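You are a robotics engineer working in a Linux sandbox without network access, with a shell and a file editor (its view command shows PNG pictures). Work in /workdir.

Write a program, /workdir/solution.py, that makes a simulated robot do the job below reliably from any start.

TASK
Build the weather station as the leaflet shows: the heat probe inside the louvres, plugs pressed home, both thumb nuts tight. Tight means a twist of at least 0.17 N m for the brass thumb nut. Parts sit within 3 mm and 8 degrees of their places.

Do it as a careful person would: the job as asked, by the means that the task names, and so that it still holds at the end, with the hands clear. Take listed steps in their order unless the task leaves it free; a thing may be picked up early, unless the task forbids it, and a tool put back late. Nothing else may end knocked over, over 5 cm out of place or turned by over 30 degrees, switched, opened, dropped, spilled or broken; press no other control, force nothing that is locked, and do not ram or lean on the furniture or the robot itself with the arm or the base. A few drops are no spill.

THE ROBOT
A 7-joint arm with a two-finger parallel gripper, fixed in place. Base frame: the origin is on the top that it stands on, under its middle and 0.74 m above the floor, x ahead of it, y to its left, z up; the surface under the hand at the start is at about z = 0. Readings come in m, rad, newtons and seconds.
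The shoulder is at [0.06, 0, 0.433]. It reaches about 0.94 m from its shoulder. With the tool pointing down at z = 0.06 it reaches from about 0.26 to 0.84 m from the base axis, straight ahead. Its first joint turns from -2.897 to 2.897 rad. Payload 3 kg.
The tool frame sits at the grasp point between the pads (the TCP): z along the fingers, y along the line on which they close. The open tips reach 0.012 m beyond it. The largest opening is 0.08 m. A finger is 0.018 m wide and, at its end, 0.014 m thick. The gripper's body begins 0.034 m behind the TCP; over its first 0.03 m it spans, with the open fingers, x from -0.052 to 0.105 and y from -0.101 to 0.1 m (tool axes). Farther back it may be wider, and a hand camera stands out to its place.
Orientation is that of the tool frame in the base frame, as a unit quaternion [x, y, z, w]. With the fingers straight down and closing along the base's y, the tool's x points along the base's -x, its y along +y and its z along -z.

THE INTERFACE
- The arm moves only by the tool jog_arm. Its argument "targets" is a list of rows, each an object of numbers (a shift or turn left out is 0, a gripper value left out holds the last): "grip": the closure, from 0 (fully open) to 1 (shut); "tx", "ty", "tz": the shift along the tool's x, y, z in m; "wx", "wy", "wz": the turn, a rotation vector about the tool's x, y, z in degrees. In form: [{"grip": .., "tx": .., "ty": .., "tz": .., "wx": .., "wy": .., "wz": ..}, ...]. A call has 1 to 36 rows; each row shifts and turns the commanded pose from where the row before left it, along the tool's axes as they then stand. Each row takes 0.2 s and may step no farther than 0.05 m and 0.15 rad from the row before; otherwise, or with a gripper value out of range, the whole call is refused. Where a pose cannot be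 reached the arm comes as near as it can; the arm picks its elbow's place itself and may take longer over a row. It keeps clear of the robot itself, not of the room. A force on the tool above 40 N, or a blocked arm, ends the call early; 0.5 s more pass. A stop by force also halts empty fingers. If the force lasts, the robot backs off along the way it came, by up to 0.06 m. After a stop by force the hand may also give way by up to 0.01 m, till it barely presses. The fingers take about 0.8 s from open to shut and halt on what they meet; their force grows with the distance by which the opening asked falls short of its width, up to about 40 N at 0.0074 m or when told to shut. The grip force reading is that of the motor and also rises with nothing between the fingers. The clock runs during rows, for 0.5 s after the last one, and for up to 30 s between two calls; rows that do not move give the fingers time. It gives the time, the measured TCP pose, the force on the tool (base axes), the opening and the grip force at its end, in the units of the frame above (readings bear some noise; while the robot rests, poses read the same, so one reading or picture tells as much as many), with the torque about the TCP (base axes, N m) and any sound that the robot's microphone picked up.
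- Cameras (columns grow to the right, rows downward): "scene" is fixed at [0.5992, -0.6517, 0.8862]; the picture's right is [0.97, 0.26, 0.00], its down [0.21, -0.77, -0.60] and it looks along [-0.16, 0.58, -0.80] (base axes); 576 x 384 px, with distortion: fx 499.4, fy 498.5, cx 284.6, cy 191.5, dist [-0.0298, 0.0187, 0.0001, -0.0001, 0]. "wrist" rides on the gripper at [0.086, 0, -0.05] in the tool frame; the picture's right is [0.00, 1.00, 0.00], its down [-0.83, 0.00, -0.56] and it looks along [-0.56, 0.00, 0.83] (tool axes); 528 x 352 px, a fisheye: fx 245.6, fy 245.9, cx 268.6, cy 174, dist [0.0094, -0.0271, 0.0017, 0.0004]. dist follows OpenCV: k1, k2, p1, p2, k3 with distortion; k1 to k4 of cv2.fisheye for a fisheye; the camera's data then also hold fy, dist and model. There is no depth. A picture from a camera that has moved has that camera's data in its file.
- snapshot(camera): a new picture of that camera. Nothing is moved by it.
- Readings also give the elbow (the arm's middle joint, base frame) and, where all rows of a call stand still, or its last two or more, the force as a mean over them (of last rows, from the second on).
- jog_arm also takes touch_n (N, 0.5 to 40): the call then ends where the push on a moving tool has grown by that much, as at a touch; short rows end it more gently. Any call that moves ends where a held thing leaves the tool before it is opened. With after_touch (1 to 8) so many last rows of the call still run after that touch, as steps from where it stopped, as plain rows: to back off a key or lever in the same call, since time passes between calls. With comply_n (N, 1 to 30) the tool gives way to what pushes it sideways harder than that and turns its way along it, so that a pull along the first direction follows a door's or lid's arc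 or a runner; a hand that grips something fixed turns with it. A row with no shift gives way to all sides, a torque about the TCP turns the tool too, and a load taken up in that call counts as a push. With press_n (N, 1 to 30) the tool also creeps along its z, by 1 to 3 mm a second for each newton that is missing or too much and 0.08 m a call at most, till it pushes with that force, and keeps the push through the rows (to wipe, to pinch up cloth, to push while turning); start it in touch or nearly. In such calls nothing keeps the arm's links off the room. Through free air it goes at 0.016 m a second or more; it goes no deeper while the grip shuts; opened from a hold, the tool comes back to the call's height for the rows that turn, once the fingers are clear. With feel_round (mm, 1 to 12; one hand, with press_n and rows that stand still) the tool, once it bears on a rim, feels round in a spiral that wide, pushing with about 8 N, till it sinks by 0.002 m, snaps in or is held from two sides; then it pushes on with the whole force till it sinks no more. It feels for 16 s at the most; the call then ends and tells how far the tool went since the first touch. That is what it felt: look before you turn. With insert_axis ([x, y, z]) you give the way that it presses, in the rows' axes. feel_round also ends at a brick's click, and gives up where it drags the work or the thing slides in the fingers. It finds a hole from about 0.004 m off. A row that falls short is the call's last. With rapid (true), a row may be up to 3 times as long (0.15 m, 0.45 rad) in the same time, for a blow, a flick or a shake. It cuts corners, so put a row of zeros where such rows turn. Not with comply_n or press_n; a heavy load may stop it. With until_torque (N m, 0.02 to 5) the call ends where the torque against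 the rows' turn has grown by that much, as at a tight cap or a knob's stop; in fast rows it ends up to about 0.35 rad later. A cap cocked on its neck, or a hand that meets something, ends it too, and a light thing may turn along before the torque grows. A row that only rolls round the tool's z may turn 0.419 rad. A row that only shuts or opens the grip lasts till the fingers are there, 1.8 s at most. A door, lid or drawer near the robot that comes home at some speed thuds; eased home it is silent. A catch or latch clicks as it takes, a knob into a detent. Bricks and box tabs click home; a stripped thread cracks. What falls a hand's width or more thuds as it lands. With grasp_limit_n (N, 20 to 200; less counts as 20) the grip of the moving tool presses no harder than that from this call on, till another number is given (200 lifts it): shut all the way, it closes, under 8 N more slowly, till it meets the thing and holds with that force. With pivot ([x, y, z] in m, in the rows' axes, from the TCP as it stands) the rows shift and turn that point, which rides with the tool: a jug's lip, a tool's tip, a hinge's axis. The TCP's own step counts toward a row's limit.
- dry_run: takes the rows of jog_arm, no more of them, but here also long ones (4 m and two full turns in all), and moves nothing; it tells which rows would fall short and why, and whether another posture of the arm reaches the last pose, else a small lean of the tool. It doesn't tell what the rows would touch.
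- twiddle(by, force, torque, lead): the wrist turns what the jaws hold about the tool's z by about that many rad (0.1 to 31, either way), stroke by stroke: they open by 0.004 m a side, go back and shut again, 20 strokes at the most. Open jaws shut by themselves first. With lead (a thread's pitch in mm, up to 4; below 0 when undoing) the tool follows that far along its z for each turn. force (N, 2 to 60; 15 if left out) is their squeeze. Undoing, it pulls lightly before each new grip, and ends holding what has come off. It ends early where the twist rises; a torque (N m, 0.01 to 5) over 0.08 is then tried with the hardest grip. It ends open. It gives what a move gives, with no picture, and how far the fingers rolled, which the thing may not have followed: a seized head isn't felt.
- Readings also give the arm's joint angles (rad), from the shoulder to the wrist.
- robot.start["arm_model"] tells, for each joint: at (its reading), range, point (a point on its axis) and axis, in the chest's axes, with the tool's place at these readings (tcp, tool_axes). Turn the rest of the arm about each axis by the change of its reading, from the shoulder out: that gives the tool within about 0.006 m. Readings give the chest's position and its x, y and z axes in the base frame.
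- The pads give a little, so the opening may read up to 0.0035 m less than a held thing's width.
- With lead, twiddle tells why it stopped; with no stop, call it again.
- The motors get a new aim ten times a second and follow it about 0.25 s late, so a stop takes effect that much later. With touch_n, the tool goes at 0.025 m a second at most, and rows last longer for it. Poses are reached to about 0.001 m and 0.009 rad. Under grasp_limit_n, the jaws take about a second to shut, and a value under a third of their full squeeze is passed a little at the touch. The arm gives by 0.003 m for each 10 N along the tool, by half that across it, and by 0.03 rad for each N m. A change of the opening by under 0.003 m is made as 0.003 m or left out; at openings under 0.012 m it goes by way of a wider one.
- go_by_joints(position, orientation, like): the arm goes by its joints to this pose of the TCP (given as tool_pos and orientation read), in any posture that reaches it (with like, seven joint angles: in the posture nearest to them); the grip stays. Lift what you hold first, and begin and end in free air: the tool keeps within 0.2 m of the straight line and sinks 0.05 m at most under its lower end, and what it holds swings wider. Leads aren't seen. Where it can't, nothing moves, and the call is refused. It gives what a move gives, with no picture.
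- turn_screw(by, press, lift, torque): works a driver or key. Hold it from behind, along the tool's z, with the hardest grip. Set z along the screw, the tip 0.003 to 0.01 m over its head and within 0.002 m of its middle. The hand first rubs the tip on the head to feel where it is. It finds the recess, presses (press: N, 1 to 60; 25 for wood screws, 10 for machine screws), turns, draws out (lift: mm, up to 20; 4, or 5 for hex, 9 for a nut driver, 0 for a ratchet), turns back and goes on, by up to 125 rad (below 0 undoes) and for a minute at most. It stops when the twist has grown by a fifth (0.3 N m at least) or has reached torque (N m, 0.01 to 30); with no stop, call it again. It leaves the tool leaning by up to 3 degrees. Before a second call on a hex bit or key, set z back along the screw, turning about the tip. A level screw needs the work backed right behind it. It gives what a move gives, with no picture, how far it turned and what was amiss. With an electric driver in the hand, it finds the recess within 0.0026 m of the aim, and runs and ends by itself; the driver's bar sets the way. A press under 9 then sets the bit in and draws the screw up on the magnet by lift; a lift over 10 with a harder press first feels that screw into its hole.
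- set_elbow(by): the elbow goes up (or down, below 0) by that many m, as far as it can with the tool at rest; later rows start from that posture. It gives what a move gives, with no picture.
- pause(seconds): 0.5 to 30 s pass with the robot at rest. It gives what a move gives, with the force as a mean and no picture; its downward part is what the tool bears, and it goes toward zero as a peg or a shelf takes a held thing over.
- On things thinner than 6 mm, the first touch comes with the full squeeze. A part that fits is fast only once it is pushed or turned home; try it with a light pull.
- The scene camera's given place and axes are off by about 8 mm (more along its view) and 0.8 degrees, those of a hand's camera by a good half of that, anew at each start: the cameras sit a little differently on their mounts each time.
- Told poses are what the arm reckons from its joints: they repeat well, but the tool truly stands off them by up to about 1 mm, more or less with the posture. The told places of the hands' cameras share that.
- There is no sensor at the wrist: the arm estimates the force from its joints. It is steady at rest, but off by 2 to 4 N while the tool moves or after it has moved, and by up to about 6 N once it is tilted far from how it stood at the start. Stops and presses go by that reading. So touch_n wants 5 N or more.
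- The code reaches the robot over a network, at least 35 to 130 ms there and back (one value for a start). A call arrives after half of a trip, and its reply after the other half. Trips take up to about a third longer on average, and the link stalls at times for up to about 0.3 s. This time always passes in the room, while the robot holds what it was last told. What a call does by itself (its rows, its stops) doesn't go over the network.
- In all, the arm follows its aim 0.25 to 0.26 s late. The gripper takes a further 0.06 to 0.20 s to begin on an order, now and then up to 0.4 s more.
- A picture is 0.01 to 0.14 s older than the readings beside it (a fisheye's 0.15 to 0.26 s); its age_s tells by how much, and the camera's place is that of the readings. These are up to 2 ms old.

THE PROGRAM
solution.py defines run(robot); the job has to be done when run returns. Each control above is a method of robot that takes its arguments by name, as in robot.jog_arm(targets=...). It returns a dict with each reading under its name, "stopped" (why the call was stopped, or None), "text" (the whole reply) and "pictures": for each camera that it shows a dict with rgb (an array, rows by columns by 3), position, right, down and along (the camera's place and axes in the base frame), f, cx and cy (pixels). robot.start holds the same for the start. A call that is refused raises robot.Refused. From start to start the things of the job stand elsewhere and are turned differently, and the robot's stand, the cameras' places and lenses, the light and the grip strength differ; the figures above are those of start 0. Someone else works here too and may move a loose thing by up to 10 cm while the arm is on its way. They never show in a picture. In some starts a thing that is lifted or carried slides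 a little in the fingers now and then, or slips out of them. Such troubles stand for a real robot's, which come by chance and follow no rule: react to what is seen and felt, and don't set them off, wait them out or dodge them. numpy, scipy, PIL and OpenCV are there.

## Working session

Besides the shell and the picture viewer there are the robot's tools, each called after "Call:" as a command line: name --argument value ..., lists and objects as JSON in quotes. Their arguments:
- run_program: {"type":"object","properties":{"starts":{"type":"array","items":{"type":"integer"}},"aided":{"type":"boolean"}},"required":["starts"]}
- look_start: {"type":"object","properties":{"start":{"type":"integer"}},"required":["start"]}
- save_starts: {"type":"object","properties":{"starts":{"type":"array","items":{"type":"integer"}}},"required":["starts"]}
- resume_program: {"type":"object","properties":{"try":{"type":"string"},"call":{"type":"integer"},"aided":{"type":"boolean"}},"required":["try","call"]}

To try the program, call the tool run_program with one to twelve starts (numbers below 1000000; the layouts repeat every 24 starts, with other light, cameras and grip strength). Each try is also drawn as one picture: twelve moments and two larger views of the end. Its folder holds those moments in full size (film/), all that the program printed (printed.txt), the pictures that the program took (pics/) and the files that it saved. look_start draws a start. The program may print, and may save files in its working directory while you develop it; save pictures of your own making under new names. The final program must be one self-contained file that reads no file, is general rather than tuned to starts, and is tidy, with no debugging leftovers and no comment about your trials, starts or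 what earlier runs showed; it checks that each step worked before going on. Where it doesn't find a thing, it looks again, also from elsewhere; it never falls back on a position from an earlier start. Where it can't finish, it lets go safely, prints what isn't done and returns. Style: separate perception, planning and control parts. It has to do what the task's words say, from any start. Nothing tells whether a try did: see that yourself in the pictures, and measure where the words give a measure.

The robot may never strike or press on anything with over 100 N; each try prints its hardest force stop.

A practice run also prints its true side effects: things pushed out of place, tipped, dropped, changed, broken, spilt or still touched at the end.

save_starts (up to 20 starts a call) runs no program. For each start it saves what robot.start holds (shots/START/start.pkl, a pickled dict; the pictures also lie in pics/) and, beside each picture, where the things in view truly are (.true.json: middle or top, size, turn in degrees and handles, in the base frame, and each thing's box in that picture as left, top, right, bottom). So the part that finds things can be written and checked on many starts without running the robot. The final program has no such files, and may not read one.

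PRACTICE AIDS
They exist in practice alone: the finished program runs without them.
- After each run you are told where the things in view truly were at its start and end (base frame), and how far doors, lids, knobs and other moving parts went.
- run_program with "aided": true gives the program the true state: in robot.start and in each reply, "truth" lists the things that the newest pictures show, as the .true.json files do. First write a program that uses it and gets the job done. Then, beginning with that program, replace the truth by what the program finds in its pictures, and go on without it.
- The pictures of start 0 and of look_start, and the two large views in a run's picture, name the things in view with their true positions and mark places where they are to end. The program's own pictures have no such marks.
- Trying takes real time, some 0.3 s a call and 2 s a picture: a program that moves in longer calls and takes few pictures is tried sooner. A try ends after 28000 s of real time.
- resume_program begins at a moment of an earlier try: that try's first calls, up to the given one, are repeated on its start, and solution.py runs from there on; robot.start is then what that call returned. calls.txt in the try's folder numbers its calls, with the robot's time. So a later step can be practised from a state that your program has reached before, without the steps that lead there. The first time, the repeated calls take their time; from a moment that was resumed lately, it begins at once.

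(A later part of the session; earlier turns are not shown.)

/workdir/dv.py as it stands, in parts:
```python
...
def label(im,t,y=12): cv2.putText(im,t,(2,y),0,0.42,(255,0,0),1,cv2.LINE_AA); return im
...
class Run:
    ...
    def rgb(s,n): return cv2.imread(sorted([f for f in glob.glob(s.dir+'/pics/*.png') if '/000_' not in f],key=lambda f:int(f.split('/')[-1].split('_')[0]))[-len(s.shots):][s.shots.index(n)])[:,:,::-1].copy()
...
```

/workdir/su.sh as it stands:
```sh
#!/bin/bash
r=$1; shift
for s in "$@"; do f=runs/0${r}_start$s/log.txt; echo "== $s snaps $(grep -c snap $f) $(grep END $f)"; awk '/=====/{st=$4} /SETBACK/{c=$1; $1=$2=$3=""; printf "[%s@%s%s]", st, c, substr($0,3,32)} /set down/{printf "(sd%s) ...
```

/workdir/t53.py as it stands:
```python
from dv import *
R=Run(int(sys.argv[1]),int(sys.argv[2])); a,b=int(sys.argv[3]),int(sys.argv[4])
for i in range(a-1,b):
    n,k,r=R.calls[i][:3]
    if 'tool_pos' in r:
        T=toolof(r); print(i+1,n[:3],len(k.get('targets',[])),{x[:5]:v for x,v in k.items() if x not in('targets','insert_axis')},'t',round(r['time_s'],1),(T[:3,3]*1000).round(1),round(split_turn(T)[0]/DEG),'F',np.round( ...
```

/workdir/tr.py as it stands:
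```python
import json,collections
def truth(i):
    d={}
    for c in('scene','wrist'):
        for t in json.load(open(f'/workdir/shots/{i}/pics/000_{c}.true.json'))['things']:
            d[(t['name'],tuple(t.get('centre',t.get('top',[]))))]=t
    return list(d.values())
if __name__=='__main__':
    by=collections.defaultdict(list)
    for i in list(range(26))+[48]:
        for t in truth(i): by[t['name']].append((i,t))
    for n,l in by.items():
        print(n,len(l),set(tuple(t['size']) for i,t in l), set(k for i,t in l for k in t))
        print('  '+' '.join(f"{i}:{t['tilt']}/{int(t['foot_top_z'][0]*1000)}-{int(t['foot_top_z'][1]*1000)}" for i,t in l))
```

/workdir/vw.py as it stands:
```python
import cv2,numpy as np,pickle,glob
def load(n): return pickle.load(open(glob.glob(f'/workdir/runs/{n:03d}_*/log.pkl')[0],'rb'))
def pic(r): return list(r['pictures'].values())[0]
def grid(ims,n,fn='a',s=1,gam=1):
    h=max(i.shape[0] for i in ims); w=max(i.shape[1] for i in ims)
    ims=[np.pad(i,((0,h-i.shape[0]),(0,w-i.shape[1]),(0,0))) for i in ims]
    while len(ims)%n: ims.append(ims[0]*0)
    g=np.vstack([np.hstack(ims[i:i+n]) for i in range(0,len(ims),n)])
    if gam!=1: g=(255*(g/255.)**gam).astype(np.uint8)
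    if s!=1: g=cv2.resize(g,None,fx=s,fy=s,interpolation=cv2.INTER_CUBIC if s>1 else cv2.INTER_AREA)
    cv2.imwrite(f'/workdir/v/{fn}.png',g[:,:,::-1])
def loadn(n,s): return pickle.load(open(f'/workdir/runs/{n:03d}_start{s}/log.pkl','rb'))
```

Call:
run_program --starts '[174,175,176,177,185,186,191,193,194,196]'

```text
start 174: the program ran to its end; ended at 1678 s after 802 calls; force stops 0; side effects: none; picture: runs/024_start174/film.png
truly, at the start (base frame, m): purple cell pack middle [0.783, 0.224, 0.017], turned -113.0 degrees; screen louvre middle [0.247, 0.205, 0.014], turned 0.0 degrees; screen louvre middle [0.247, 0.3, 0.014], turned 0.0 degrees; screen louvre middle [0.247, 0.395, 0.014], turned 0.0 degrees; screen louvre middle [0.382, 0.113, 0.008], turned 157.0 degrees; screen louvre middle [0.359, 0.368, 0.014], turned 90.0 degrees; screen roof middle [0.47, 0.41, 0.021], turned 0.0 degrees; cup wheel middle [0.788, 0.411, 0.022], turned 0.0 degrees; wind vane middle [0.718, 0.331, 0.022], turned -162.0 degrees; heat probe middle [0.675, 0.195, 0.039], turned 0.0 degrees; smoke sniffer middle [0.57, 0.103, 0.013], turned -46.0 degrees; logger board middle [0.661, 0.252, 0.016], turned 27.0 degrees; radio module middle [0.74, 0.275, 0.016], turned 0.0 degrees; brass thumb nut middle [0.774, 0.03, 0.007], turned -164.0 degrees; brass thumb nut middle [0.617, 0.114, 0.007], turned 89.0 degrees; cross arm middle [0.61, 0.41, 0.037], turned 0.0 degrees
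truly, at the end (base frame, m): purple cell pack middle [0.606, 0.262, 0.027], turned 0.0 degrees; screen louvre middle [0.484, 0.285, 0.095], turned 0.0 degrees; screen louvre middle [0.484, 0.284, 0.065], turned 0.0 degrees; screen louvre middle [0.484, 0.285, 0.035], turned 0.0 degrees; screen louvre middle [0.484, 0.285, 0.08], turned -180.0 degrees; screen louvre middle [0.484, 0.285, 0.05], turned 0.0 degrees; screen roof middle [0.484, 0.285, 0.117], turned 0.0 degrees; cup wheel middle [0.436, 0.277, 0.182], turned -119.0 degrees; wind vane middle [0.535, 0.286, 0.182], turned 1.0 degrees; smoke sniffer middle [0.484, 0.242, 0.03], turned -4.0 degrees; logger board middle [0.564, 0.265, 0.03], turned 0.0 degrees; radio module middle [0.564, 0.265, 0.044], turned 180.0 degrees; brass thumb nut middle [0.52, 0.285, 0.125], turned 167.0 degrees; brass thumb nut middle [0.448, 0.285, 0.125], turned 37.0 degrees; cross arm middle [0.484, 0.285, 0.148], turned 1.0 degrees; stub aerial middle [0.559, 0.325, 0.059], turned -16.0 degrees
The weather station is built.

start 175: the program ran to its end; ended at 1559 s after 754 calls; force stops 0; side effects: none; picture: runs/024_start175/film.png
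truly, at the start (base frame, m): purple cell pack middle [0.37, -0.317, 0.011], turned 164.0 degrees; screen louvre middle [0.21, -0.075, 0.008], turned -54.0 degrees; screen louvre middle [0.281, 0.144, 0.014], turned -45.0 degrees; screen louvre middle [0.347, 0.308, 0.011], turned 124.0 degrees; screen louvre middle [0.31, 0.015, 0.014], turned 45.0 degrees; screen louvre middle [0.42, 0.14, 0.014], turned 35.0 degrees; screen roof middle [0.516, 0.064, 0.021], turned -45.0 degrees; cup wheel middle [0.753, -0.232, 0.022], turned -132.0 degrees; wind vane middle [0.7, -0.103, 0.022], turned 48.0 degrees; heat probe middle [0.509, -0.233, 0.039], turned -45.0 degrees; smoke sniffer middle [0.631, -0.355, 0.019], turned 43.0 degrees; logger board middle [0.569, -0.18, 0.019], turned -45.0 degrees; radio module middle [0.558, -0.035, 0.014], turned -4.0 degrees; brass thumb nut middle [0.29, -0.172, 0.007], turned -167.0 degrees; brass thumb nut middle [0.383, -0.233, 0.007], turned 125.0 degrees; cross arm middle [0.615, -0.035, 0.037], turned -45.0 degrees
truly, at the end (base frame, m): purple cell pack middle [0.507, -0.137, 0.027], turned -45.0 degrees; screen louvre middle [0.438, -0.033, 0.095], turned -45.0 degrees; screen louvre middle [0.438, -0.033, 0.065], turned -45.0 degrees; screen louvre middle [0.438, -0.034, 0.035], turned -45.0 degrees; screen louvre middle [0.438, -0.033, 0.08], turned -45.0 degrees; screen louvre middle [0.438, -0.033, 0.05], turned -45.0 degrees; screen roof middle [0.438, -0.033, 0.117], turned -45.0 degrees; cup wheel middle [0.407, 0.008, 0.182], turned 76.0 degrees; wind vane middle [0.474, -0.069, 0.182], turned -45.0 degrees; smoke sniffer middle [0.408, -0.064, 0.03], turned 136.0 degrees; logger board middle [0.481, -0.104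, 0.03], turned 135.0 degrees; radio module middle [0.48, -0.104, 0.044], turned 135.0 degrees; brass thumb nut middle [0.464, -0.059, 0.125], turned 163.0 degrees; brass thumb nut middle [0.413, -0.008, 0.125], turned 81.0 degrees; cross arm middle [0.438, -0.033, 0.148], turned -45.0 degrees; stub aerial middle [0.52, -0.059, 0.059], turned -61.0 degrees
The weather station is built.

start 176: the program ran to its end; ended at 1761 s after 800 calls; force stops 0; side effects: none; picture: runs/024_start176/film.png
truly, at the start (base frame, m): purple cell pack middle [0.03, -0.434, 0.011], turned 167.0 degrees; screen louvre middle [0.205, -0.097, 0.014], turned -90.0 degrees; screen louvre middle [0.3, -0.097, 0.014], turned -90.0 degrees; screen louvre middle [0.395, -0.097, 0.014], turned -90.0 degrees; screen louvre middle [0.214, -0.204, 0.014], turned -178.0 degrees; screen louvre middle [0.368, -0.209, 0.014], turned 0.0 degrees; screen roof middle [0.41, -0.32, 0.021], turned -90.0 degrees; cup wheel middle [0.41, -0.647, 0.022], turned 169.0 degrees; wind vane middle [0.374, -0.557, 0.022], turned 0.0 degrees; heat probe middle [0.195, -0.525, 0.039], turned -90.0 degrees; smoke sniffer middle [0.117, -0.33, 0.013], turned -12.0 degrees; logger board middle [0.255, -0.556, 0.018], turned -14.0 degrees; radio module middle [0.437, -0.548, 0.014], turned -150.0 degrees; brass thumb nut middle [0.165, -0.28, 0.013], turned 56.0 degrees; brass thumb nut middle [0.101, -0.273, 0.007], turned 20.0 degrees; cross arm middle [0.41, -0.46, 0.037], turned -90.0 degrees
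truly, at the end (base frame, m): purple cell pack middle [0.262, -0.455, 0.027], turned -90.0 degrees; screen louvre middle [0.286, -0.334, 0.095], turned 90.0 degrees; screen louvre middle [0.287, -0.333, 0.065], turned -91.0 degrees; screen louvre middle [0.287, -0.333, 0.05], turned -91.0 degrees; screen louvre middle [0.286, -0.333, 0.08], turned 90.0 degrees; screen louvre middle [0.286, -0.333, 0.035], turned -90.0 degrees; screen roof middle [0.286, -0.334, 0.117], turned -90.0 degrees; cup wheel middle [0.294, -0.283, 0.182], turned 30.0 degrees; wind vane middle [0.286, -0.384, 0.182], turned -90.0 degrees; smoke sniffer middle [0.244, -0.333, 0.03], turned -141.0 degrees; logger board middle [0.266, -0.413, 0.03], turned -90.0 degrees; radio module middle [0.266, -0.413, 0.044], turned 89.0 degrees; brass thumb nut middle [0.287, -0.297, 0.125], turned -5.0 degrees; brass thumb nut middle [0.287, -0.369, 0.125], turned -9.0 degrees; cross arm middle [0.286, -0.334, 0.148], turned -90.0 degrees; stub aerial middle [0.326, -0.409, 0.059], turned -107.0 degrees
The weather station is built.

start 177: the program ran to its end; ended at 1868 s after 874 calls; force stops 0; side effects: none; picture: runs/024_start177/film.png
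truly, at the start (base frame, m): purple cell pack middle [0.603, 0.026, 0.011], turned 117.0 degrees; screen louvre middle [0.197, 0.205, 0.014], turned 0.0 degrees; screen louvre middle [0.197, 0.3, 0.014], turned 0.0 degrees; screen louvre middle [0.222, 0.4, 0.014], turned -91.0 degrees; screen louvre middle [0.355, 0.099, 0.008], turned -126.0 degrees; screen louvre middle [0.309, 0.368, 0.014], turned 90.0 degrees; screen roof middle [0.42, 0.41, 0.021], turned 0.0 degrees; cup wheel middle [0.777, 0.426, 0.022], turned -10.0 degrees; wind vane middle [0.684, 0.354, 0.022], turned -95.0 degrees; heat probe middle [0.625, 0.195, 0.039], turned 0.0 degrees; smoke sniffer middle [0.376, 0.205, 0.019], turned 114.0 degrees; logger board middle [0.613, 0.325, 0.018], turned -176.0 degrees; radio module middle [0.673, 0.285, 0.013], turned -167.0 degrees; brass thumb nut middle [0.492, 0.105, 0.007], turned 163.0 degrees; brass thumb nut middle [0.461, 0.17, 0.013], turned -45.0 degrees; cross arm middle [0.56, 0.41, 0.037], turned 0.0 degrees
truly, at the end (base frame, m): purple cell pack middle [0.556, 0.262, 0.027], turned -1.0 degrees; screen louvre middle [0.434, 0.286, 0.095], turned 180.0 degrees; screen louvre middle [0.434, 0.286, 0.065], turned 0.0 degrees; screen louvre middle [0.434, 0.286, 0.05], turned 180.0 degrees; screen louvre middle [0.434, 0.286, 0.08], turned 180.0 degrees; screen louvre middle [0.434, 0.286, 0.035], turned 0.0 degrees; screen roof middle [0.434, 0.286, 0.117], turned 0.0 degrees; cup wheel middle [0.383, 0.292, 0.182], turned 121.0 degrees; wind vane middle [0.485, 0.286, 0.182], turned -1.0 degrees; smoke sniffer middle [0.434, 0.243, 0.03], turned 102.0 degrees; logger board middle [0.514, 0.266, 0.03], turned 180.0 degrees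; radio module middle [0.514, 0.266, 0.044], turned 1.0 degrees; brass thumb nut middle [0.398, 0.286, 0.125], turned 148.0 degrees; brass thumb nut middle [0.47, 0.286, 0.125], turned -136.0 degrees; cross arm middle [0.434, 0.286, 0.148], turned 0.0 degrees; stub aerial middle [0.51, 0.326, 0.059], turned -16.0 degrees
The weather station is built.

start 185: the program ran to its end; ended at 1704 s after 823 calls; force stops 0; side effects: none; picture: runs/024_start185/film.png
truly, at the start (base frame, m): purple cell pack middle [0.258, -0.123, 0.011], turned -111.0 degrees; screen louvre middle [0.178, 0.112, 0.014], turned -45.0 degrees; screen louvre middle [0.245, 0.179, 0.014], turned -45.0 degrees; screen louvre middle [0.313, 0.246, 0.014], turned -45.0 degrees; screen louvre middle [0.275, 0.05, 0.014], turned 45.0 degrees; screen louvre middle [0.373, 0.148, 0.014], turned 45.0 degrees; screen roof middle [0.504, 0.081, 0.021], turned -125.0 degrees; cup wheel middle [0.776, -0.085, 0.016], turned 60.0 degrees; wind vane middle [0.582, -0.042, 0.022], turned 137.0 degrees; heat probe middle [0.474, -0.198, 0.039], turned -45.0 degrees; smoke sniffer middle [0.325, -0.069, 0.019], turned -51.0 degrees; logger board middle [0.582, -0.112, 0.018], turned 131.0 degrees; radio module middle [0.544, -0.096, 0.014], turned -45.0 degrees; brass thumb nut middle [0.186, -0.058, 0.007], turned -84.0 degrees; brass thumb nut middle [0.428, -0.228, 0.009], turned -136.0 degrees; cross arm middle [0.58, 0.0, 0.037], turned -45.0 degrees
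truly, at the end (base frame, m): purple cell pack middle [0.471, -0.102, 0.027], turned -45.0 degrees; screen louvre middle [0.402, 0.001, 0.095], turned -45.0 degrees; screen louvre middle [0.402, 0.001, 0.065], turned -45.0 degrees; screen louvre middle [0.402, 0.001, 0.05], turned 135.0 degrees; screen louvre middle [0.402, 0.001, 0.08], turned -45.0 degrees; screen louvre middle [0.402, 0.001, 0.035], turned -45.0 degrees; screen roof middle [0.402, 0.001, 0.117], turned 135.0 degrees; cup wheel middle [0.361, 0.03, 0.181], turned -165.0 degrees; wind vane middle [0.437, -0.035, 0.182], turned -43.0 degrees; smoke sniffer middle [0.372, -0.029, 0.03], turned 168.0 degrees; logger board middle [0.444, -0.07, 0.03], turned 134.0 degrees; radio module middle [0.445, -0.069, 0.044], turned -46.0 degrees; brass thumb nut middle [0.428, -0.024, 0.125], turned -132.0 degrees; brass thumb nut middle [0.377, 0.027, 0.125], turned 113.0 degrees; cross arm middle [0.402, 0.001, 0.148], turned -45.0 degrees; stub aerial middle [0.484, -0.024, 0.059], turned -62.0 degrees
The weather station is built.

start 186: the program ran to its end; ended at 1652 s after 785 calls; force stops 0; side effects: none; picture: runs/024_start186/film.png
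truly, at the start (base frame, m): purple cell pack middle [0.33, -0.197, 0.011], turned 126.0 degrees; screen louvre middle [0.214, 0.076, 0.014], turned -45.0 degrees; screen louvre middle [0.281, 0.144, 0.014], turned -45.0 degrees; screen louvre middle [0.4, 0.26, 0.011], turned 78.0 degrees; screen louvre middle [0.278, -0.062, 0.011], turned 80.0 degrees; screen louvre middle [0.408, 0.112, 0.014], turned 45.0 degrees; screen roof middle [0.513, 0.073, 0.021], turned -35.0 degrees; cup wheel middle [0.785, -0.192, 0.022], turned 29.0 degrees; wind vane middle [0.659, -0.129, 0.022], turned 45.0 degrees; heat probe middle [0.509, -0.233, 0.039], turned -45.0 degrees; smoke sniffer middle [0.548, -0.306, 0.019], turned 167.0 degrees; logger board middle [0.569, -0.18, 0.019], turned -45.0 degrees; radio module middle [0.598, -0.134, 0.014], turned -133.0 degrees; brass thumb nut middle [0.414, -0.298, 0.007], turned 27.0 degrees; brass thumb nut middle [0.521, -0.375, 0.007], turned -83.0 degrees; cross arm middle [0.615, -0.035, 0.037], turned -45.0 degrees
truly, at the end (base frame, m): purple cell pack middle [0.507, -0.137, 0.027], turned -45.0 degrees; screen louvre middle [0.438, -0.033, 0.065], turned -46.0 degrees; screen louvre middle [0.438, -0.033, 0.05], turned -46.0 degrees; screen louvre middle [0.438, -0.033, 0.095], turned 134.0 degrees; screen louvre middle [0.439, -0.033, 0.08], turned 134.0 degrees; screen louvre middle [0.439, -0.033, 0.035], turned -46.0 degrees; screen roof middle [0.439, -0.033, 0.117], turned -46.0 degrees; cup wheel middle [0.399, -0.003, 0.181], turned -166.0 degrees; wind vane middle [0.474, -0.069, 0.181], turned -45.0 degrees; smoke sniffer middle [0.407, -0.063, 0.03], turned -59.0 degrees; logger board middle [0.48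, -0.104, 0.03], turned 135.0 degrees; radio module middle [0.48, -0.104, 0.044], turned 136.0 degrees; brass thumb nut middle [0.413, -0.007, 0.125], turned 7.0 degrees; brass thumb nut middle [0.463, -0.058, 0.125], turned -110.0 degrees; cross arm middle [0.439, -0.033, 0.148], turned -46.0 degrees; stub aerial middle [0.52, -0.059, 0.059], turned -61.0 degrees
The weather station is built.

start 191: the program ran to its end; ended at 3548 s after 1549 calls; force stops 2, the hardest at 40 N; side effects: none; picture: runs/024_start191/film.png
truly, at the start (base frame, m): purple cell pack middle [0.739, 0.141, 0.016], turned 29.0 degrees; screen louvre middle [0.247, 0.205, 0.014], turned 0.0 degrees; screen louvre middle [0.247, 0.3, 0.014], turned 0.0 degrees; screen louvre middle [0.241, 0.465, 0.014], turned 4.0 degrees; screen louvre middle [0.378, 0.132, 0.011], turned 103.0 degrees; screen louvre middle [0.359, 0.368, 0.014], turned 90.0 degrees; screen roof middle [0.47, 0.41, 0.021], turned 0.0 degrees; cup wheel middle [0.788, 0.411, 0.022], turned 0.0 degrees; wind vane middle [0.707, 0.375, 0.022], turned 90.0 degrees; heat probe middle [0.675, 0.195, 0.039], turned 0.0 degrees; smoke sniffer middle [0.825, 0.237, 0.019], turned -164.0 degrees; logger board middle [0.666, 0.328, 0.018], turned 17.0 degrees; radio module middle [0.7, 0.27, 0.015], turned 97.0 degrees; brass thumb nut middle [0.686, 0.141, 0.008], turned 61.0 degrees; brass thumb nut middle [0.594, 0.142, 0.01], turned -99.0 degrees; cross arm middle [0.61, 0.41, 0.037], turned 0.0 degrees
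truly, at the end (base frame, m): purple cell pack middle [0.607, 0.262, 0.027], turned 0.0 degrees; screen louvre middle [0.486, 0.286, 0.095], turned 0.0 degrees; screen louvre middle [0.486, 0.286, 0.065], turned 0.0 degrees; screen louvre middle [0.486, 0.286, 0.05], turned 0.0 degrees; screen louvre middle [0.486, 0.286, 0.08], turned 0.0 degrees; screen louvre middle [0.486, 0.286, 0.035], turned 0.0 degrees; screen roof middle [0.486, 0.286, 0.117], turned 0.0 degrees; cup wheel middle [0.435, 0.293, 0.181], turned 121.0 degrees; wind vane middle [0.536, 0.286, 0.182], turned 0.0 degrees; smoke sniffer middle [0.485, 0.243, 0.03], turned -81.0 degrees; logger board middle [0.565, 0.266, 0.03], turned -180.0 degrees; radio module middle [0.565, 0.266, 0.044], turned 180.0 degrees; brass thumb nut middle [0.521, 0.286, 0.125], turned 125.0 degrees; brass thumb nut middle [0.449, 0.286, 0.125], turned -26.0 degrees; cross arm middle [0.486, 0.286, 0.148], turned 0.0 degrees; stub aerial middle [0.561, 0.326, 0.059], turned -15.0 degrees
The weather station is built.

start 193: the program ran to its end; ended at 1963 s after 904 calls; force stops 0; side effects: none; picture: runs/024_start193/film.png
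truly, at the start (base frame, m): purple cell pack middle [0.703, 0.146, 0.016], turned 60.0 degrees; screen louvre middle [0.197, 0.205, 0.014], turned 0.0 degrees; screen louvre middle [0.197, 0.3, 0.014], turned 0.0 degrees; screen louvre middle [0.151, 0.476, 0.009], turned -161.0 degrees; screen louvre middle [0.31, 0.136, 0.011], turned 72.0 degrees; screen louvre middle [0.309, 0.368, 0.014], turned 90.0 degrees; screen roof middle [0.42, 0.41, 0.021], turned 0.0 degrees; cup wheel middle [0.747, 0.387, 0.022], turned 146.0 degrees; wind vane middle [0.657, 0.374, 0.022], turned 90.0 degrees; heat probe middle [0.625, 0.195, 0.039], turned 0.0 degrees; smoke sniffer middle [0.582, 0.117, 0.013], turned 105.0 degrees; logger board middle [0.63, 0.275, 0.019], turned 0.0 degrees; radio module middle [0.622, 0.327, 0.014], turned 76.0 degrees; brass thumb nut middle [0.492, 0.141, 0.008], turned 46.0 degrees; brass thumb nut middle [0.444, 0.056, 0.007], turned 156.0 degrees; cross arm middle [0.56, 0.41, 0.037], turned 0.0 degrees
truly, at the end (base frame, m): purple cell pack middle [0.557, 0.26, 0.027], turned 0.0 degrees; screen louvre middle [0.435, 0.285, 0.095], turned 179.0 degrees; screen louvre middle [0.434, 0.285, 0.05], turned -1.0 degrees; screen louvre middle [0.434, 0.285, 0.08], turned 179.0 degrees; screen louvre middle [0.435, 0.285, 0.065], turned -1.0 degrees; screen louvre middle [0.434, 0.285, 0.035], turned -1.0 degrees; screen roof middle [0.435, 0.285, 0.117], turned -1.0 degrees; cup wheel middle [0.398, 0.287, 0.182], turned 2.0 degrees; wind vane middle [0.485, 0.285, 0.182], turned 0.0 degrees; smoke sniffer middle [0.434, 0.243, 0.03], turned 147.0 degrees; logger board middle [0.514, 0.265, 0.03], turned 179.0 degrees; radio module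 middle [0.514, 0.265, 0.044], turned 0.0 degrees; brass thumb nut middle [0.398, 0.286, 0.125], turned -68.0 degrees; brass thumb nut middle [0.47, 0.285, 0.125], turned 138.0 degrees; cross arm middle [0.435, 0.285, 0.148], turned -1.0 degrees; stub aerial middle [0.511, 0.325, 0.059], turned -17.0 degrees
The weather station is built.

start 194: the program ran to its end; ended at 1583 s after 719 calls; force stops 0; side effects: none; picture: runs/024_start194/film.png
truly, at the start (base frame, m): purple cell pack middle [0.6, 0.078, 0.011], turned -73.0 degrees; screen louvre middle [0.197, 0.205, 0.014], turned 0.0 degrees; screen louvre middle [0.197, 0.3, 0.014], turned 0.0 degrees; screen louvre middle [0.197, 0.395, 0.014], turned 0.0 degrees; screen louvre middle [0.309, 0.23, 0.014], turned 90.0 degrees; screen louvre middle [0.299, 0.392, 0.014], turned -99.0 degrees; screen roof middle [0.42, 0.41, 0.021], turned 0.0 degrees; cup wheel middle [0.732, 0.386, 0.022], turned 37.0 degrees; wind vane middle [0.622, 0.354, 0.022], turned 114.0 degrees; heat probe middle [0.625, 0.195, 0.039], turned 0.0 degrees; smoke sniffer middle [0.547, 0.087, 0.013], turned -6.0 degrees; logger board middle [0.63, 0.275, 0.019], turned 0.0 degrees; radio module middle [0.68, 0.239, 0.014], turned -148.0 degrees; brass thumb nut middle [0.391, 0.075, 0.007], turned 59.0 degrees; brass thumb nut middle [0.443, 0.195, 0.013], turned 30.0 degrees; cross arm middle [0.56, 0.41, 0.037], turned 0.0 degrees
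truly, at the end (base frame, m): purple cell pack middle [0.555, 0.262, 0.027], turned 0.0 degrees; screen louvre middle [0.433, 0.285, 0.095], turned 180.0 degrees; screen louvre middle [0.434, 0.285, 0.08], turned 0.0 degrees; screen louvre middle [0.433, 0.285, 0.035], turned 0.0 degrees; screen louvre middle [0.434, 0.285, 0.065], turned 0.0 degrees; screen louvre middle [0.433, 0.285, 0.05], turned -180.0 degrees; screen roof middle [0.433, 0.285, 0.117], turned 0.0 degrees; cup wheel middle [0.384, 0.277, 0.182], turned -120.0 degrees; wind vane middle [0.484, 0.286, 0.182], turned 2.0 degrees; smoke sniffer middle [0.433, 0.242, 0.03], turned 46.0 degrees; logger board middle [0.513, 0.265, 0.03], turned 0.0 degrees; radio module middle [0.513, 0.265, 0.044], turned -1.0 degrees; brass thumb nut middle [0.469, 0.285, 0.125], turned 22.0 degrees; brass thumb nut middle [0.397, 0.285, 0.125], turned -83.0 degrees; cross arm middle [0.433, 0.285, 0.148], turned 0.0 degrees; stub aerial middle [0.509, 0.325, 0.059], turned -16.0 degrees
The weather station is built.

start 196: the program ran to its end; ended at 1721 s after 826 calls; force stops 1, the hardest at 40 N; side effects: none; picture: runs/024_start196/film.png
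truly, at the start (base frame, m): purple cell pack middle [0.512, -0.351, 0.011], turned 134.0 degrees; screen louvre middle [0.214, 0.076, 0.014], turned -45.0 degrees; screen louvre middle [0.3, 0.158, 0.014], turned -156.0 degrees; screen louvre middle [0.404, 0.239, 0.011], turned 44.0 degrees; screen louvre middle [0.296, 0.001, 0.014], turned -130.0 degrees; screen louvre middle [0.408, 0.112, 0.014], turned 45.0 degrees; screen roof middle [0.516, 0.064, 0.021], turned -45.0 degrees; cup wheel middle [0.735, -0.184, 0.022], turned -148.0 degrees; wind vane middle [0.647, -0.139, 0.022], turned 91.0 degrees; heat probe middle [0.509, -0.233, 0.039], turned -45.0 degrees; smoke sniffer middle [0.417, -0.13, 0.019], turned 68.0 degrees; logger board middle [0.569, -0.18, 0.019], turned -45.0 degrees; radio module middle [0.597, -0.24, 0.013], turned -134.0 degrees; brass thumb nut middle [0.569, -0.296, 0.013], turned -137.0 degrees; brass thumb nut middle [0.284, -0.139, 0.007], turned 156.0 degrees; cross arm middle [0.615, -0.035, 0.037], turned -45.0 degrees
truly, at the end (base frame, m): purple cell pack middle [0.508, -0.137, 0.027], turned -45.0 degrees; screen louvre middle [0.438, -0.034, 0.095], turned -45.0 degrees; screen louvre middle [0.438, -0.033, 0.065], turned 136.0 degrees; screen louvre middle [0.438, -0.033, 0.035], turned -44.0 degrees; screen louvre middle [0.438, -0.033, 0.08], turned 136.0 degrees; screen louvre middle [0.438, -0.033, 0.05], turned -44.0 degrees; screen roof middle [0.438, -0.033, 0.117], turned -45.0 degrees; cup wheel middle [0.398, -0.004, 0.182], turned -163.0 degrees; wind vane middle [0.475, -0.069, 0.182], turned -45.0 degrees; smoke sniffer middle [0.408, -0.064, 0.03], turned -22.0 degrees; logger board middle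 [0.481, -0.104, 0.03], turned -44.0 degrees; radio module middle [0.481, -0.104, 0.044], turned 137.0 degrees; brass thumb nut middle [0.413, -0.008, 0.125], turned -134.0 degrees; brass thumb nut middle [0.464, -0.059, 0.125], turned 115.0 degrees; cross arm middle [0.438, -0.033, 0.148], turned -44.0 degrees; stub aerial middle [0.521, -0.059, 0.059], turned -60.0 degrees
The weather station is built.
```

```bash
cd /workdir && ./su.sh 24 174 175 176 177 185 186 191 193 194 196 | cut -c1-900; grep -c "heard: snap" runs/024_*/log.txt | tr '\n' ' '; grep -H "EARLY\|hidden\|escape\|stopped " runs/024_*/log.txt | cut -c6-150
```

```text
== 174 snaps 7 802 1678s END real 3752 cpu 260
[3@149 it was not where it had been](sd10)
== 175 snaps 7 754 1559s END real 3639 cpu 237

== 176 snaps 7 800 1760s END real 3841 cpu 276
(feel2)[9@300 there is no room for the hand](sd9)[9@330 it lay awkwardly][9@348 it slipped out of the fingers](feel16)
== 177 snaps 7 874 1868s END real 3961 cpu 305
(sd3)[3@162 it could not be put in as it wa](esc4)(esc4)(sd4)[4@228 it lay awkwardly][6@295 it was not where it had been](sd10)[13@712 it lay awkwardly](feel13)
== 185 snaps 7 823 1704s END real 3915 cpu 262
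(sd3)[3@155 it lay awkwardly](sd4)[4@217 it lay awkwardly]
== 186 snaps 7 785 1652s END real 3680 cpu 253
[7@252 it slipped out of the fingers](esc11)
== 191 snaps 7 1549 3548s END real 6401 cpu 622
(feel2)(sd3)[3@166 it lay awkwardly][3@181 it slipped out of the fingers][4@248 it slipped out of the fingers][4@336 it was not found][4@429 it was not found][4@510 it was not found][4@610 it was not found][4@695 it was not found][4@897 it was not found](sd4)[4@943 it lay awkwardly](sd10)<12 1334 3153s stopped stopped in row 19: the force on the tool passed its><12 1336 3164s stopped stopped in row 19: the force on the tool passed its>(feel17)
== 193 snaps 7 904 1963s END real 4089 cpu 355
[3@132 it lay otherwise than it had se][3@136 it lay otherwise than it had se][3@144 it lay otherwise than it had se][3@148 it lay otherwise than it had se][3@159 it lay otherwise than it had se][3@163 it lay otherwise than it had se][8@359 it was not where it had been][8@363 it lay otherwise than it had se][8@390 it was not where it had been][8@430 it was not where it had been]
== 194 snaps 7 719 1582s END real 3428 cpu 256
(feel2)[5@194 it was not where it had been](feel13)(feel16)
== 196 snaps 7 826 1721s END real 4022 cpu 274
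[0@41 it was not where it had been](sd0)[0@70 it lay awkwardly](feel2)(esc8)(esc8)<9 356 692s stopped stopped in row 1: the force on the tool passed its li>[9@356 a move was stopped]<9    a move was stopped>
runs/024_start174/log.txt:7 runs/024_start175/log.txt:7 runs/024_start176/log.txt:7 runs/024_start177/log.txt:7 runs/024_start185/log.txt:7 runs/024_start186/log.txt:7 runs/024_start191/log.txt:7 runs/024_start193/log.txt:7 runs/024_start194/log.txt:7 runs/024_start196/log.txt:7 024_start175/log.txt:308 576s hidden 30
024_start176/log.txt:347 703s stopped stopped in row 21: the held thing left the tool; the commanded pose is now 
024_start177/log.txt:195 376s escape [0.55 0.26 0.08] [0.26 0.72 0.12 2.09 -1.49 0.19 -1.33]
024_start177/log.txt:196 383s escape [0.55 0.26 0.12] [0.22 0.61 0.17 2.16 -1.35 0.22 -1.48]
024_start185/log.txt:364 692s hidden 30
024_start186/log.txt:251 480s stopped stopped in row 5: the held thing left the tool; the commanded pose is now t
024_start186/log.txt:267 510s hidden 30
024_start186/log.txt:379 720s escape [0.44 -0.03 0.18] [-2.78 -0.19 2.77 2.62 -0.32 0.62 -0.52]
024_start191/log.txt:180 375s stopped stopped in row 20: the held thing left the tool; the commanded pose is now 
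024_start191/log.txt:247 507s stopped stopped in row 11: the held thing left the tool; the commanded pose is now 
024_start191/log.txt:1334 3153s stopped stopped in row 19: the force on the tool passed its limit at 40 N (the read
024_start191/log.txt:1336 3164s stopped stopped in row 19: the force on the tool passed its limit at 40 N (the read
024_start196/log.txt:331 648s escape [0.28 -0.01 0.06] [0.43 0.6 -0.4 2.98 -0.35 -0.29 -0.46]
024_start196/log.txt:332 652s escape [0.28 -0.01 0.1] [0.53 0.39 -0.57 3.05 -0.51 -0.14 -0.39]
024_start196/log.txt:356 692s stopped stopped in row 1: the force on the tool passed its limit at 40 N (the readi
```

```bash
cd /workdir && awk '$1>=240 && $1<=340 || $1>=690 && $1<=730 || $1>=880 && $1<=930' runs/024_start191/log.txt | cut -c1-130; echo; awk '$1>=126 && $1<=175 || $1>=345 && $1<=445' runs/024_start193/log.txt | grep -v " base \| plan " | cut -c1-140; echo; awk '$1>=348 && $1<=362' runs/024_start196/log.txt | cut -c1-140; python t53.py 24 196 349 359 q | cut -c1-200
```

```text
240 497s seen 0.85 0.68 [-0. 0. 0. 0.3 0.7 0.2] 
244 502s shut 16.80
246 504s held [0.46 0.39 0.33 0.33 0.24 0.04] [0.2 0.1 0.2 -0.1 -0.3 -0.4]
247 507s stopped stopped in row 11: the held thing left the tool; the commanded pose is now 
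248 509s SETBACK it slipped out of the fingers
248 509s elbow [-0.36 1.03 0.82 1.73 -1.06 0.67 -1.71] [0.3619, -0.0491, 0.5462]
249 511s elbow [0.17 0.78 0.21 1.81 -0.21 0.4 -2.19] [0.3321, 0.066, 0.6021] [-0.3 -0.2 -0.3 0.1 -0. 0.]
255 524s search radio module [0.69 0.26 0.] 0.26 0.44 [0.53 0.38 0.03] 
261 538s search radio module [0.53 0.38 0.03] 0.15 0.22 [0.5 0.39 0.03] 
267 552s search radio module [0.64 0.2 -0.] 0.26 0.43 [0.51 0.37 0.02] 
273 566s search radio module [0.51 0.37 0.02] 0.15 0.35 [0.51 0.39 0.02] 
279 580s search radio module [0.64 0.45 -0.] 0.26 0.30 [0.79 0.31 0.02] 
283 592s search radio module [0.9 0.2 -0.] 0.26 0.19 [0.89 0.35 0.02] 
287 601s search radio module [0.9 0.45 -0.] 0.26 0.26 [0.73 0.45 0.03] 
293 615s search radio module [0.38 0.2 -0.] 0.26 0.34 [0.3 0.2 0.02] 
299 629s search radio module [0.3 0.2 0.02] 0.15 0.30 [0.34 0.16 0.03] 
306 645s search radio module [0.64 -0.05 -0.] 0.26 0.09 [0.59 0.12 0.03] 
312 660s search radio module [0.38 0.45 -0.] 0.26 0.51 [0.25 0.46 0.02] 
318 674s search radio module [0.25 0.46 0.02] 0.15 0.21 [0.27 0.45 0.03] 
324 689s search radio module [0.9 -0.05 -0.] 0.26 0.06 [0.86 -0.2 0.02] 
330 704s search radio module [0.38 -0.05 -0.] 0.26 0.61 [0.38 0.12 0.02] 
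336 718s search radio module [0.38 0.12 0.02] 0.15 0.20 [0.38 0.13 0.03] 
336 718s SETBACK it was not found
695 1566s search radio module [0.25 0.46 0.02] 0.15 0.14 [0.27 0.45 0.03] 
695 1566s SETBACK it was not found
701 1581s base 8 0.54 [-0.2 0. 0.1 0.1 -0. -0.1]
713 1601s find 0.66 radio module 0.49 
713 1601s find 0.50 radio module 0.49 
719 1642s search radio module [0.72 0.27 0.] 0.26 0.30 [0.89 0.17 0.01] 
725 1657s search radio module [0.64 0.2 -0.] 0.26 0.43 [0.51 0.37 0.02] 
883 2025s search radio module [0.64 0.45 -0.] 0.26 0.29 [0.79 0.31 0.02] 
887 2037s search radio module [0.9 0.2 -0.] 0.26 0.26 [0.8 0.3 0.02] 
893 2052s search radio module [0.9 -0.05 -0.] 0.26 0.07 [0.87 -0.2 0.01] 
897 2064s search radio module [0.9 0.45 -0.] 0.26 0.24 [0.73 0.45 0.03] 
897 2064s SETBACK it was not found
903 2079s search radio module [0.82 0.28 0.] 0.26 0.15 [0.88 0.17 0.04] 
907 2093s search radio module [0.9 0.2 -0.] 0.26 0.41 [0.73 0.27 0.02] 
913 2107s search radio module [0.73 0.27 0.02] 0.15 0.76 [0.72 0.27 0.02] 
913 2107s plan 80
917 2122s take cost 10.63 w 18 open 30 lean 5 pitch 100 at [0. 7. 12.]
917 2122s seen 0.73 0.50 [0.6 -0.7 -0.5 1. 0.6 0.2] 
920 2128s seen 0.72 0.59 [-0.2 0.2 0.1 0.2 0.2 -1.1] 
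924 2132s shut 17.20
926 2135s held [0.52 0.5 0.44 0.44 0.44 0.43] [-0. -0. 0. -0.6 -0.2 0.8]
929 2154s set down 59.89 1.83 40.00

126 248s  ~ ['heard: snap']
126 248s  s 0.6/20
130 254s ===== 3 cell pack real 739 cpu 95
132 270s take cost 2.95 w 44 open 56 lean 27 pitch 40 at [7. 0. 20.]
132 270s seen 0.89 0.71 [-1.7 -1.5 -1.8 -5.2 13.2 0.7] 
132 270s print [0.46 0.15 0.15 0.48]
132 270s SETBACK it lay otherwise than it had seemed
136 277s take cost 3.28 w 44 open 56 lean 20 pitch 20 at [0. 0. 20.]
136 277s seen 0.97 0.61 [-0.1 -0.9 2.3 -6.1 10.7 0.3] 
136 277s print [0.47 0.15 0.15 0.65]
136 277s SETBACK it lay otherwise than it had seemed
144 301s take cost 2.94 w 44 open 56 lean 29 pitch 40 at [7. 0. 20.]
144 301s seen 0.95 0.74 [-1. -0.6 -1.8 -6. 10.8 0.1] 
144 301s print [0.48 0.15 0.15 0.48]
144 301s SETBACK it lay otherwise than it had seemed
148 313s take cost 3.17 w 44 open 56 lean 40 pitch 40 at [7. 0. 20.]
148 313s seen 1.01 0.78 [0.4 -0.7 3.2 -6.2 9.3 0.1] 
148 313s print [0.49 0.15 0.15 0.59]
148 313s SETBACK it lay otherwise than it had seemed
156 339s take cost 3.09 w 44 open 56 lean 31 pitch 40 at [7. 0. 20.]
156 339s seen 0.93 0.74 [-0.5 -0.9 -3.6 -6.3 9.5 -0.1] 
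156 339s print [0.54 0.15 0.15 0.51]
159 344s seen 1.07 0.74 [-0. 0.8 0.3 10.2 0. 0.5] 
159 344s print [0.52 0.15 0.15 0.53]
159 344s SETBACK it lay otherwise than it had seemed
163 356s take cost 3.35 w 44 open 56 lean 39 pitch 40 at [7. 0. 20.]
163 356s seen 0.89 0.73 [1.4 -0.3 3.5 10. 0.4 0.5] 
163 356s print [0.44 0.15 0.15 0.46]
163 356s SETBACK it lay otherwise than it had seemed
167 366s elbow [1.52 0.16 -0.83 2.46 0.3 0.64 0.73] [0.1259, 0.101, 0.736]
168 368s elbow [1.52 0.16 -0.83 2.46 0.3 0.64 0.73] [0.1259, 0.101, 0.736] [0. 0. 0. 0. 0. 0.]
346 699s seen 0.30 0.36 [2.9 -0.1 -2. -0.8 -1.3 0.] 
353 712s search screen louvre [0.2 0.21 0.] 0.26 0.71 [0.2 0.21 0.03] 
359 728s search screen louvre [0.2 0.21 0.03] 0.19 0.63 [0.2 0.21 0.04] 
359 728s SETBACK it was not where it had been
363 741s take cost 1.09 w 56 open 68 lean 20 pitch 0 at [0. 0. 14.]
363 741s seen 0.53 0.29 [-1.2 -2.2 -1.8 3.2 20.6 -0.5] 
363 741s SETBACK it lay otherwise than it had seemed
374 765s take cost 1.55 w 56 open 68 lean 20 pitch 20 at [0. 0. 14.]
374 765s seen 0.55 0.32 [0.4 -1.4 -0.6 -0.3 0.3 -0.] 
377 770s seen 0.48 0.19 [1. 2.6 -7.4 -9.5 -5.6 -1.1] 
384 783s search screen louvre [0.2 0.21 0.] 0.26 0.78 [0.2 0.21 0.03] 
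390 800s search screen louvre [0.2 0.21 0.03] 0.19 0.59 [0.2 0.21 0.02] 
390 800s SETBACK it was not where it had been
394 812s take cost 2.08 w 56 open 68 lean 23 pitch 40 at [34. 0. 14.]
394 812s seen 0.25 0.55 [-1.7 -1.6 -6.1 -6.3 15. -2.4] 
400 823s search screen louvre [0.2 0.21 0.] 0.26 0.77 [0.2 0.21 0.03] 
406 840s search screen louvre [0.2 0.21 0.03] 0.19 0.48 [0.2 0.21 0.02] 
412 856s search screen louvre [0.34 0.2 0.] 0.26 0.72 [0.21 0.2 0.03] 
418 876s search screen louvre [0.21 0.2 0.03] 0.19 0.49 [0.2 0.21 0.03] 
424 891s search screen louvre [0.34 0.45 0.] 0.26 0.71 [0.15 0.48 0.01] 
430 908s search screen louvre [0.15 0.48 0.01] 0.19 0.89 [0.15 0.48 0.01] 
430 908s SETBACK it was not where it had been
440 934s take cost 0.87 w 56 open 68 lean 0 pitch 0 at [0. 0. 14.]
440 934s seen 0.97 0.80 [0.3 -0. -0.3 0.6 -0. -0.] 
443 939s seen 0.95 0.76 [0.1 0. -0.3 -0.8 -0.1 0.] 

348 679s base 0.64 [-0.2 -0.6 0.1 -0. -0. -0.3]
348 679s after 0.72 [0.2 0. -0.3 -0. -0.2 0.2] 
348 679s ===== 9 screen louvre real 1489 cpu 162
348 679s plan 42
352 686s take cost 2.17 w 56 open 68 lean 29 pitch 30 at [-18. 0. 14.]
352 686s seen 1.28 0.88 [0.4 -0.1 -3.1 -1.5 -1.1 0.] 
355 691s seen 1.20 0.85 [0. -0. 0. 0.2 -0.2 -0.1] 
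356 692s stopped stopped in row 1: the force on the tool passed its limit at 40 N (the readi
356 692s SETBACK a move was stopped
357 694s plan 36
361 701s take cost 2.51 w 56 open 68 lean 30 pitch 30 at [-34. 0. 14.]
361 701s seen 1.22 0.84 [0. 0.3 -0.3 -0.1 0.3 0.1] 
349 jog 12 {} t 683.0 [269.6 -20.4  62. ] -45 F [ 3. -1.  0.] gap 68.6  [-0.43  0.48  0.23  2.85  0.52  0.3   0.05]
351 jog 10 {} t 685.6 [244.2  48.5  64.7] -46 F [ 0. -2. -2.] gap 68.6  [-0.47  0.53  0.5   2.93  0.71  0.14  0.09]
353 jog 7 {'touch': 7.0} t 687.9 [237.2  52.2  46.3] -45 F [3. 0. 1.] gap 68.6  [-0.54  0.65  0.52  2.9   0.71  0.06  0.02]
354 jog 12 {'touch': 7.0} t 690.9 [227.1  62.4  21.1] -45 F [ 1.  0. -2.] gap 68.6  [-0.54  0.81  0.52  2.87  0.7  -0.06  0.  ]
356 jog 2 {} t 692.0 [227.5  62.6  21.6] -45 F [ 2. -0.  0.] gap 68.6  row 1: the force on the tool passed its limit at  [-0.53  0.8   0.51  2.86  0.7  -0.04  0.  ]
357 jog 7 {} t 694.0 [227.4  62.   56.1] -45 F [ 2.  0. -3.] gap 68.6  [-0.55  0.63  0.57  2.94  0.73  0.06  0.04]
358 jog 14 {} t 698.3 [302.3 -53.2 109.1] -45 F [ 3. -1. -1.] gap 68.6  [-0.61  0.3   0.27  2.82  0.29  0.53  0.17]
```

```bash
cd /workdir && python - <<'EOF'
from dv import *
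R=Run(24,196); print(R.calls[355][1]); print(R.calls[355][2]['text'][:700])
ims=[label(R.rgb(355),'196 355')]
R=Run(24,193); ims+=[label(R.rgb(n),'193 %d'%n) for n in (132,346,355,357,377)]
R=Run(24,191); ims+=[label(R.rgb(n),'191 %d'%n) for n in (251,253,255,909,911,913)]
grid(ims,3,s=.85,gam=.8)
EOF
awk '$1>=168 && $1<=196 || $1>=338 && $1<=346 || $1>=444 && $1<=490' runs/024_start193/log.txt | grep -v " base \| plan \|poke" | cut -c1-140; grep -n "def levelled" -A6 src/s2*.py; grep -n "^def read_print" -A22 src/s3*.py
```

```text
{'targets': [{'tx': 0.000471, 'ty': 0.000333, 'tz': -0.000389, 'wx': -0.069395, 'wy': -0.107611, 'wz': 0.161557}, {}]}
time_s: 692.0
tool_pos: [0.2275, 0.0626, 0.0216]
orientation: [0.366, 0.894, 0.099, -0.24]
ft_force: [1.5, -0.5, 0.1]
moment: [0.3, 0.36, 0.08]
finger_gap: 0.0686
gripper_force: 0.0
joint angles: [-0.529, 0.799, 0.513, 2.864, 0.705, -0.045, 0.002]
elbow: [0.3189, -0.1039, 0.6019]
joints allow a turn about the tool's z of: [2.618, -3.84]
chest position: [0.0, 0.0001, 0.433]
chest axes: [[1.0, 0.0, 0.0002], [0.0, 1.0, -0.0002], [-0.0002, 0.0002, 1.0]]
stops so far: 1, the hardest at 40 N
stopped in row 1: the force on the tool passed its limit at 40 N (the readings are from after the stop); the commanded pose is now the measured one
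168 368s elbow [1.52 0.16 -0.83 2.46 0.3 0.64 0.73] [0.1259, 0.101, 0.736] [0. 0. 0. 0. 0. 0.]
180 390s elbow [1.04 0.53 -0.82 2.18 0.42 1.07 -0.3] [0.218, 0.1499, 0.6759]
181 392s elbow [0.73 0.42 -0.51 2.19 0.23 1.02 -0.16] [0.232, 0.101, 0.6922] [-0. -0. -0.1 0. 0. 0.]
183 394s print [0.41 0.15 0.15 0.34]
183 394s find 0.66 radio module 0.72 
187 431s take cost 3.08 w 44 open 56 lean 27 pitch 40 at [7. 0. 20.]
187 431s seen 1.12 0.75 [-0.1 0.8 0.8 6.3 2.3 -0.9] 
187 431s print [0.6 0.15 0.15 0.53]
190 436s seen 1.09 0.73 [0.1 0.1 0.1 -3.2 -0.4 1.2] 
190 436s print [0.64 0.15 0.15 0.47]
194 441s shut 43.70
196 444s held [0.65 0.68 0.61 0.58 0.63 0.62] [-1.5 -0.7 1.3 1.4 0.1 -0.5]
339 686s after 0.76 [0.3 -0.1 -0.4 -0.1 -0.2 -0.] 
339 686s ===== 8 screen louvre real 1502 cpu 188
343 693s take cost 1.74 w 56 open 68 lean 31 pitch 30 at [0. 0. 14.]
343 693s seen 0.58 0.62 [5.9 -2.7 -4.6 3.7 1.1 -0.2] 
346 699s seen 0.30 0.36 [2.9 -0.1 -2. -0.8 -1.3 0.] 
447 944s shut 55.30
449 946s held [0.79 0.77 0.74 0.74 0.74 0.74] [0.2 -0. 0. 0.6 0. 0.]
453 955s held [0.75 0.73 0.7 0.7 0.7 0.7] [0. 0. -0. -0. -0. -0.]
455 958s held [0.77 0.75 0.72 0.72 0.72 0.72] [-0. 0. 0. 0.1 -0. -0.]
463 972s after 0.73 [-0.1 -0.1 -0.1 -0.1 -0. -0.] 
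463 972s ===== 9 screen louvre real 1910 cpu 248
465 985s take cost 1.80 w 56 open 68 lean -10 pitch -10 at [18. 0. 14.]
465 985s seen 1.07 0.81 [-0.4 0.6 -1.1 0.4 0.1 -0.1] 
468 990s seen 0.98 0.83 [-0.1 -0. -0.1 -0.1 0. -0.] 
472 995s shut 55.50
474 998s held [0.81 0.79 0.76 0.76 0.31 0.31] [-0.1 -0. -0.2 -0.7 0.2 0.2]
480 1012s held [0.26 0.43 0.63 0.63 -0.12 0.51] [0.7 -0. 3.1 0.5 6.9 -0.1]
482 1016s held [0.75 0.73 0.7 0.7 0.24 -0.09] [0.1 0. -0. -0. 0. -0.]
490 1029s after 0.70 [-0.6 0.2 -0.4 0.1 0.2 -0.1] 
490 1029s ===== 10 screen roof real 2013 cpu 256
102:    def levelled(self):
103-        """The thing, spun so that its y axis is level if it is round and does not stand upright."""
104-        if not self.kind.is_round or np.sin(tilt_of(self.pose)) < 0.2:
105-            return self
106-        return self.at(self.twin_near(turn(Z * np.arctan2(self.pose[1, 2], self.pose[0, 2]))
107-                                      @ turn(Y * tilt_of(self.pose))))
108-
620:def read_print(cell, pictures):
621-    """The cell pack turned so that its print lies where it shows; its box looks the same four ways round."""
622-    strokes = np.vstack([np.linspace(a, b, 4) for stroke in CELL_PRINT for a, b in zip(stroke, stroke[1:])])
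623-    ink, blank = np.c_[strokes, np.full(len(strokes), 22)] * MM, oblong(17, 36, 22, radius=2) * MM
624-
625-    def contrast(pose):
626-        facing = [picture for picture in pictures if unit(picture.pose[:3, 3] - cell.centre) @ pose[:3, 2] > 0.35]
627-        return np.mean([sample(picture.tones, picture.pixels(apply(pose, ink)))[:, 0].mean()
628-                        - np.median(sample(picture.tones, picture.pixels(apply(pose, blank)))[:, 0])
629-                        for picture in facing] or [0.15])
630-
631-    poses = [nudged(cell.pose, np.r_[0 * X, np.pi * axis], cell.shape.centre) for axis in (0 * X, X, Y, Z)]
632-    log("print", np.array([contrast(pose) for pose in poses]))  #DEV
633-    return cell.at(max(poses, key=contrast))
634-
635-
636-def measure_held(held, pictures, gap):
637-    """How well the held part shows and where it is in the tool's frame.
638-
639-    It most likely sits firm.  Else it has rather slid down or up than swivelled or slid in any other way.
640-    If it hardly shows in any of these places, it is looked for farther down.
641-    """
642-    def rated(seen, oddness):
```

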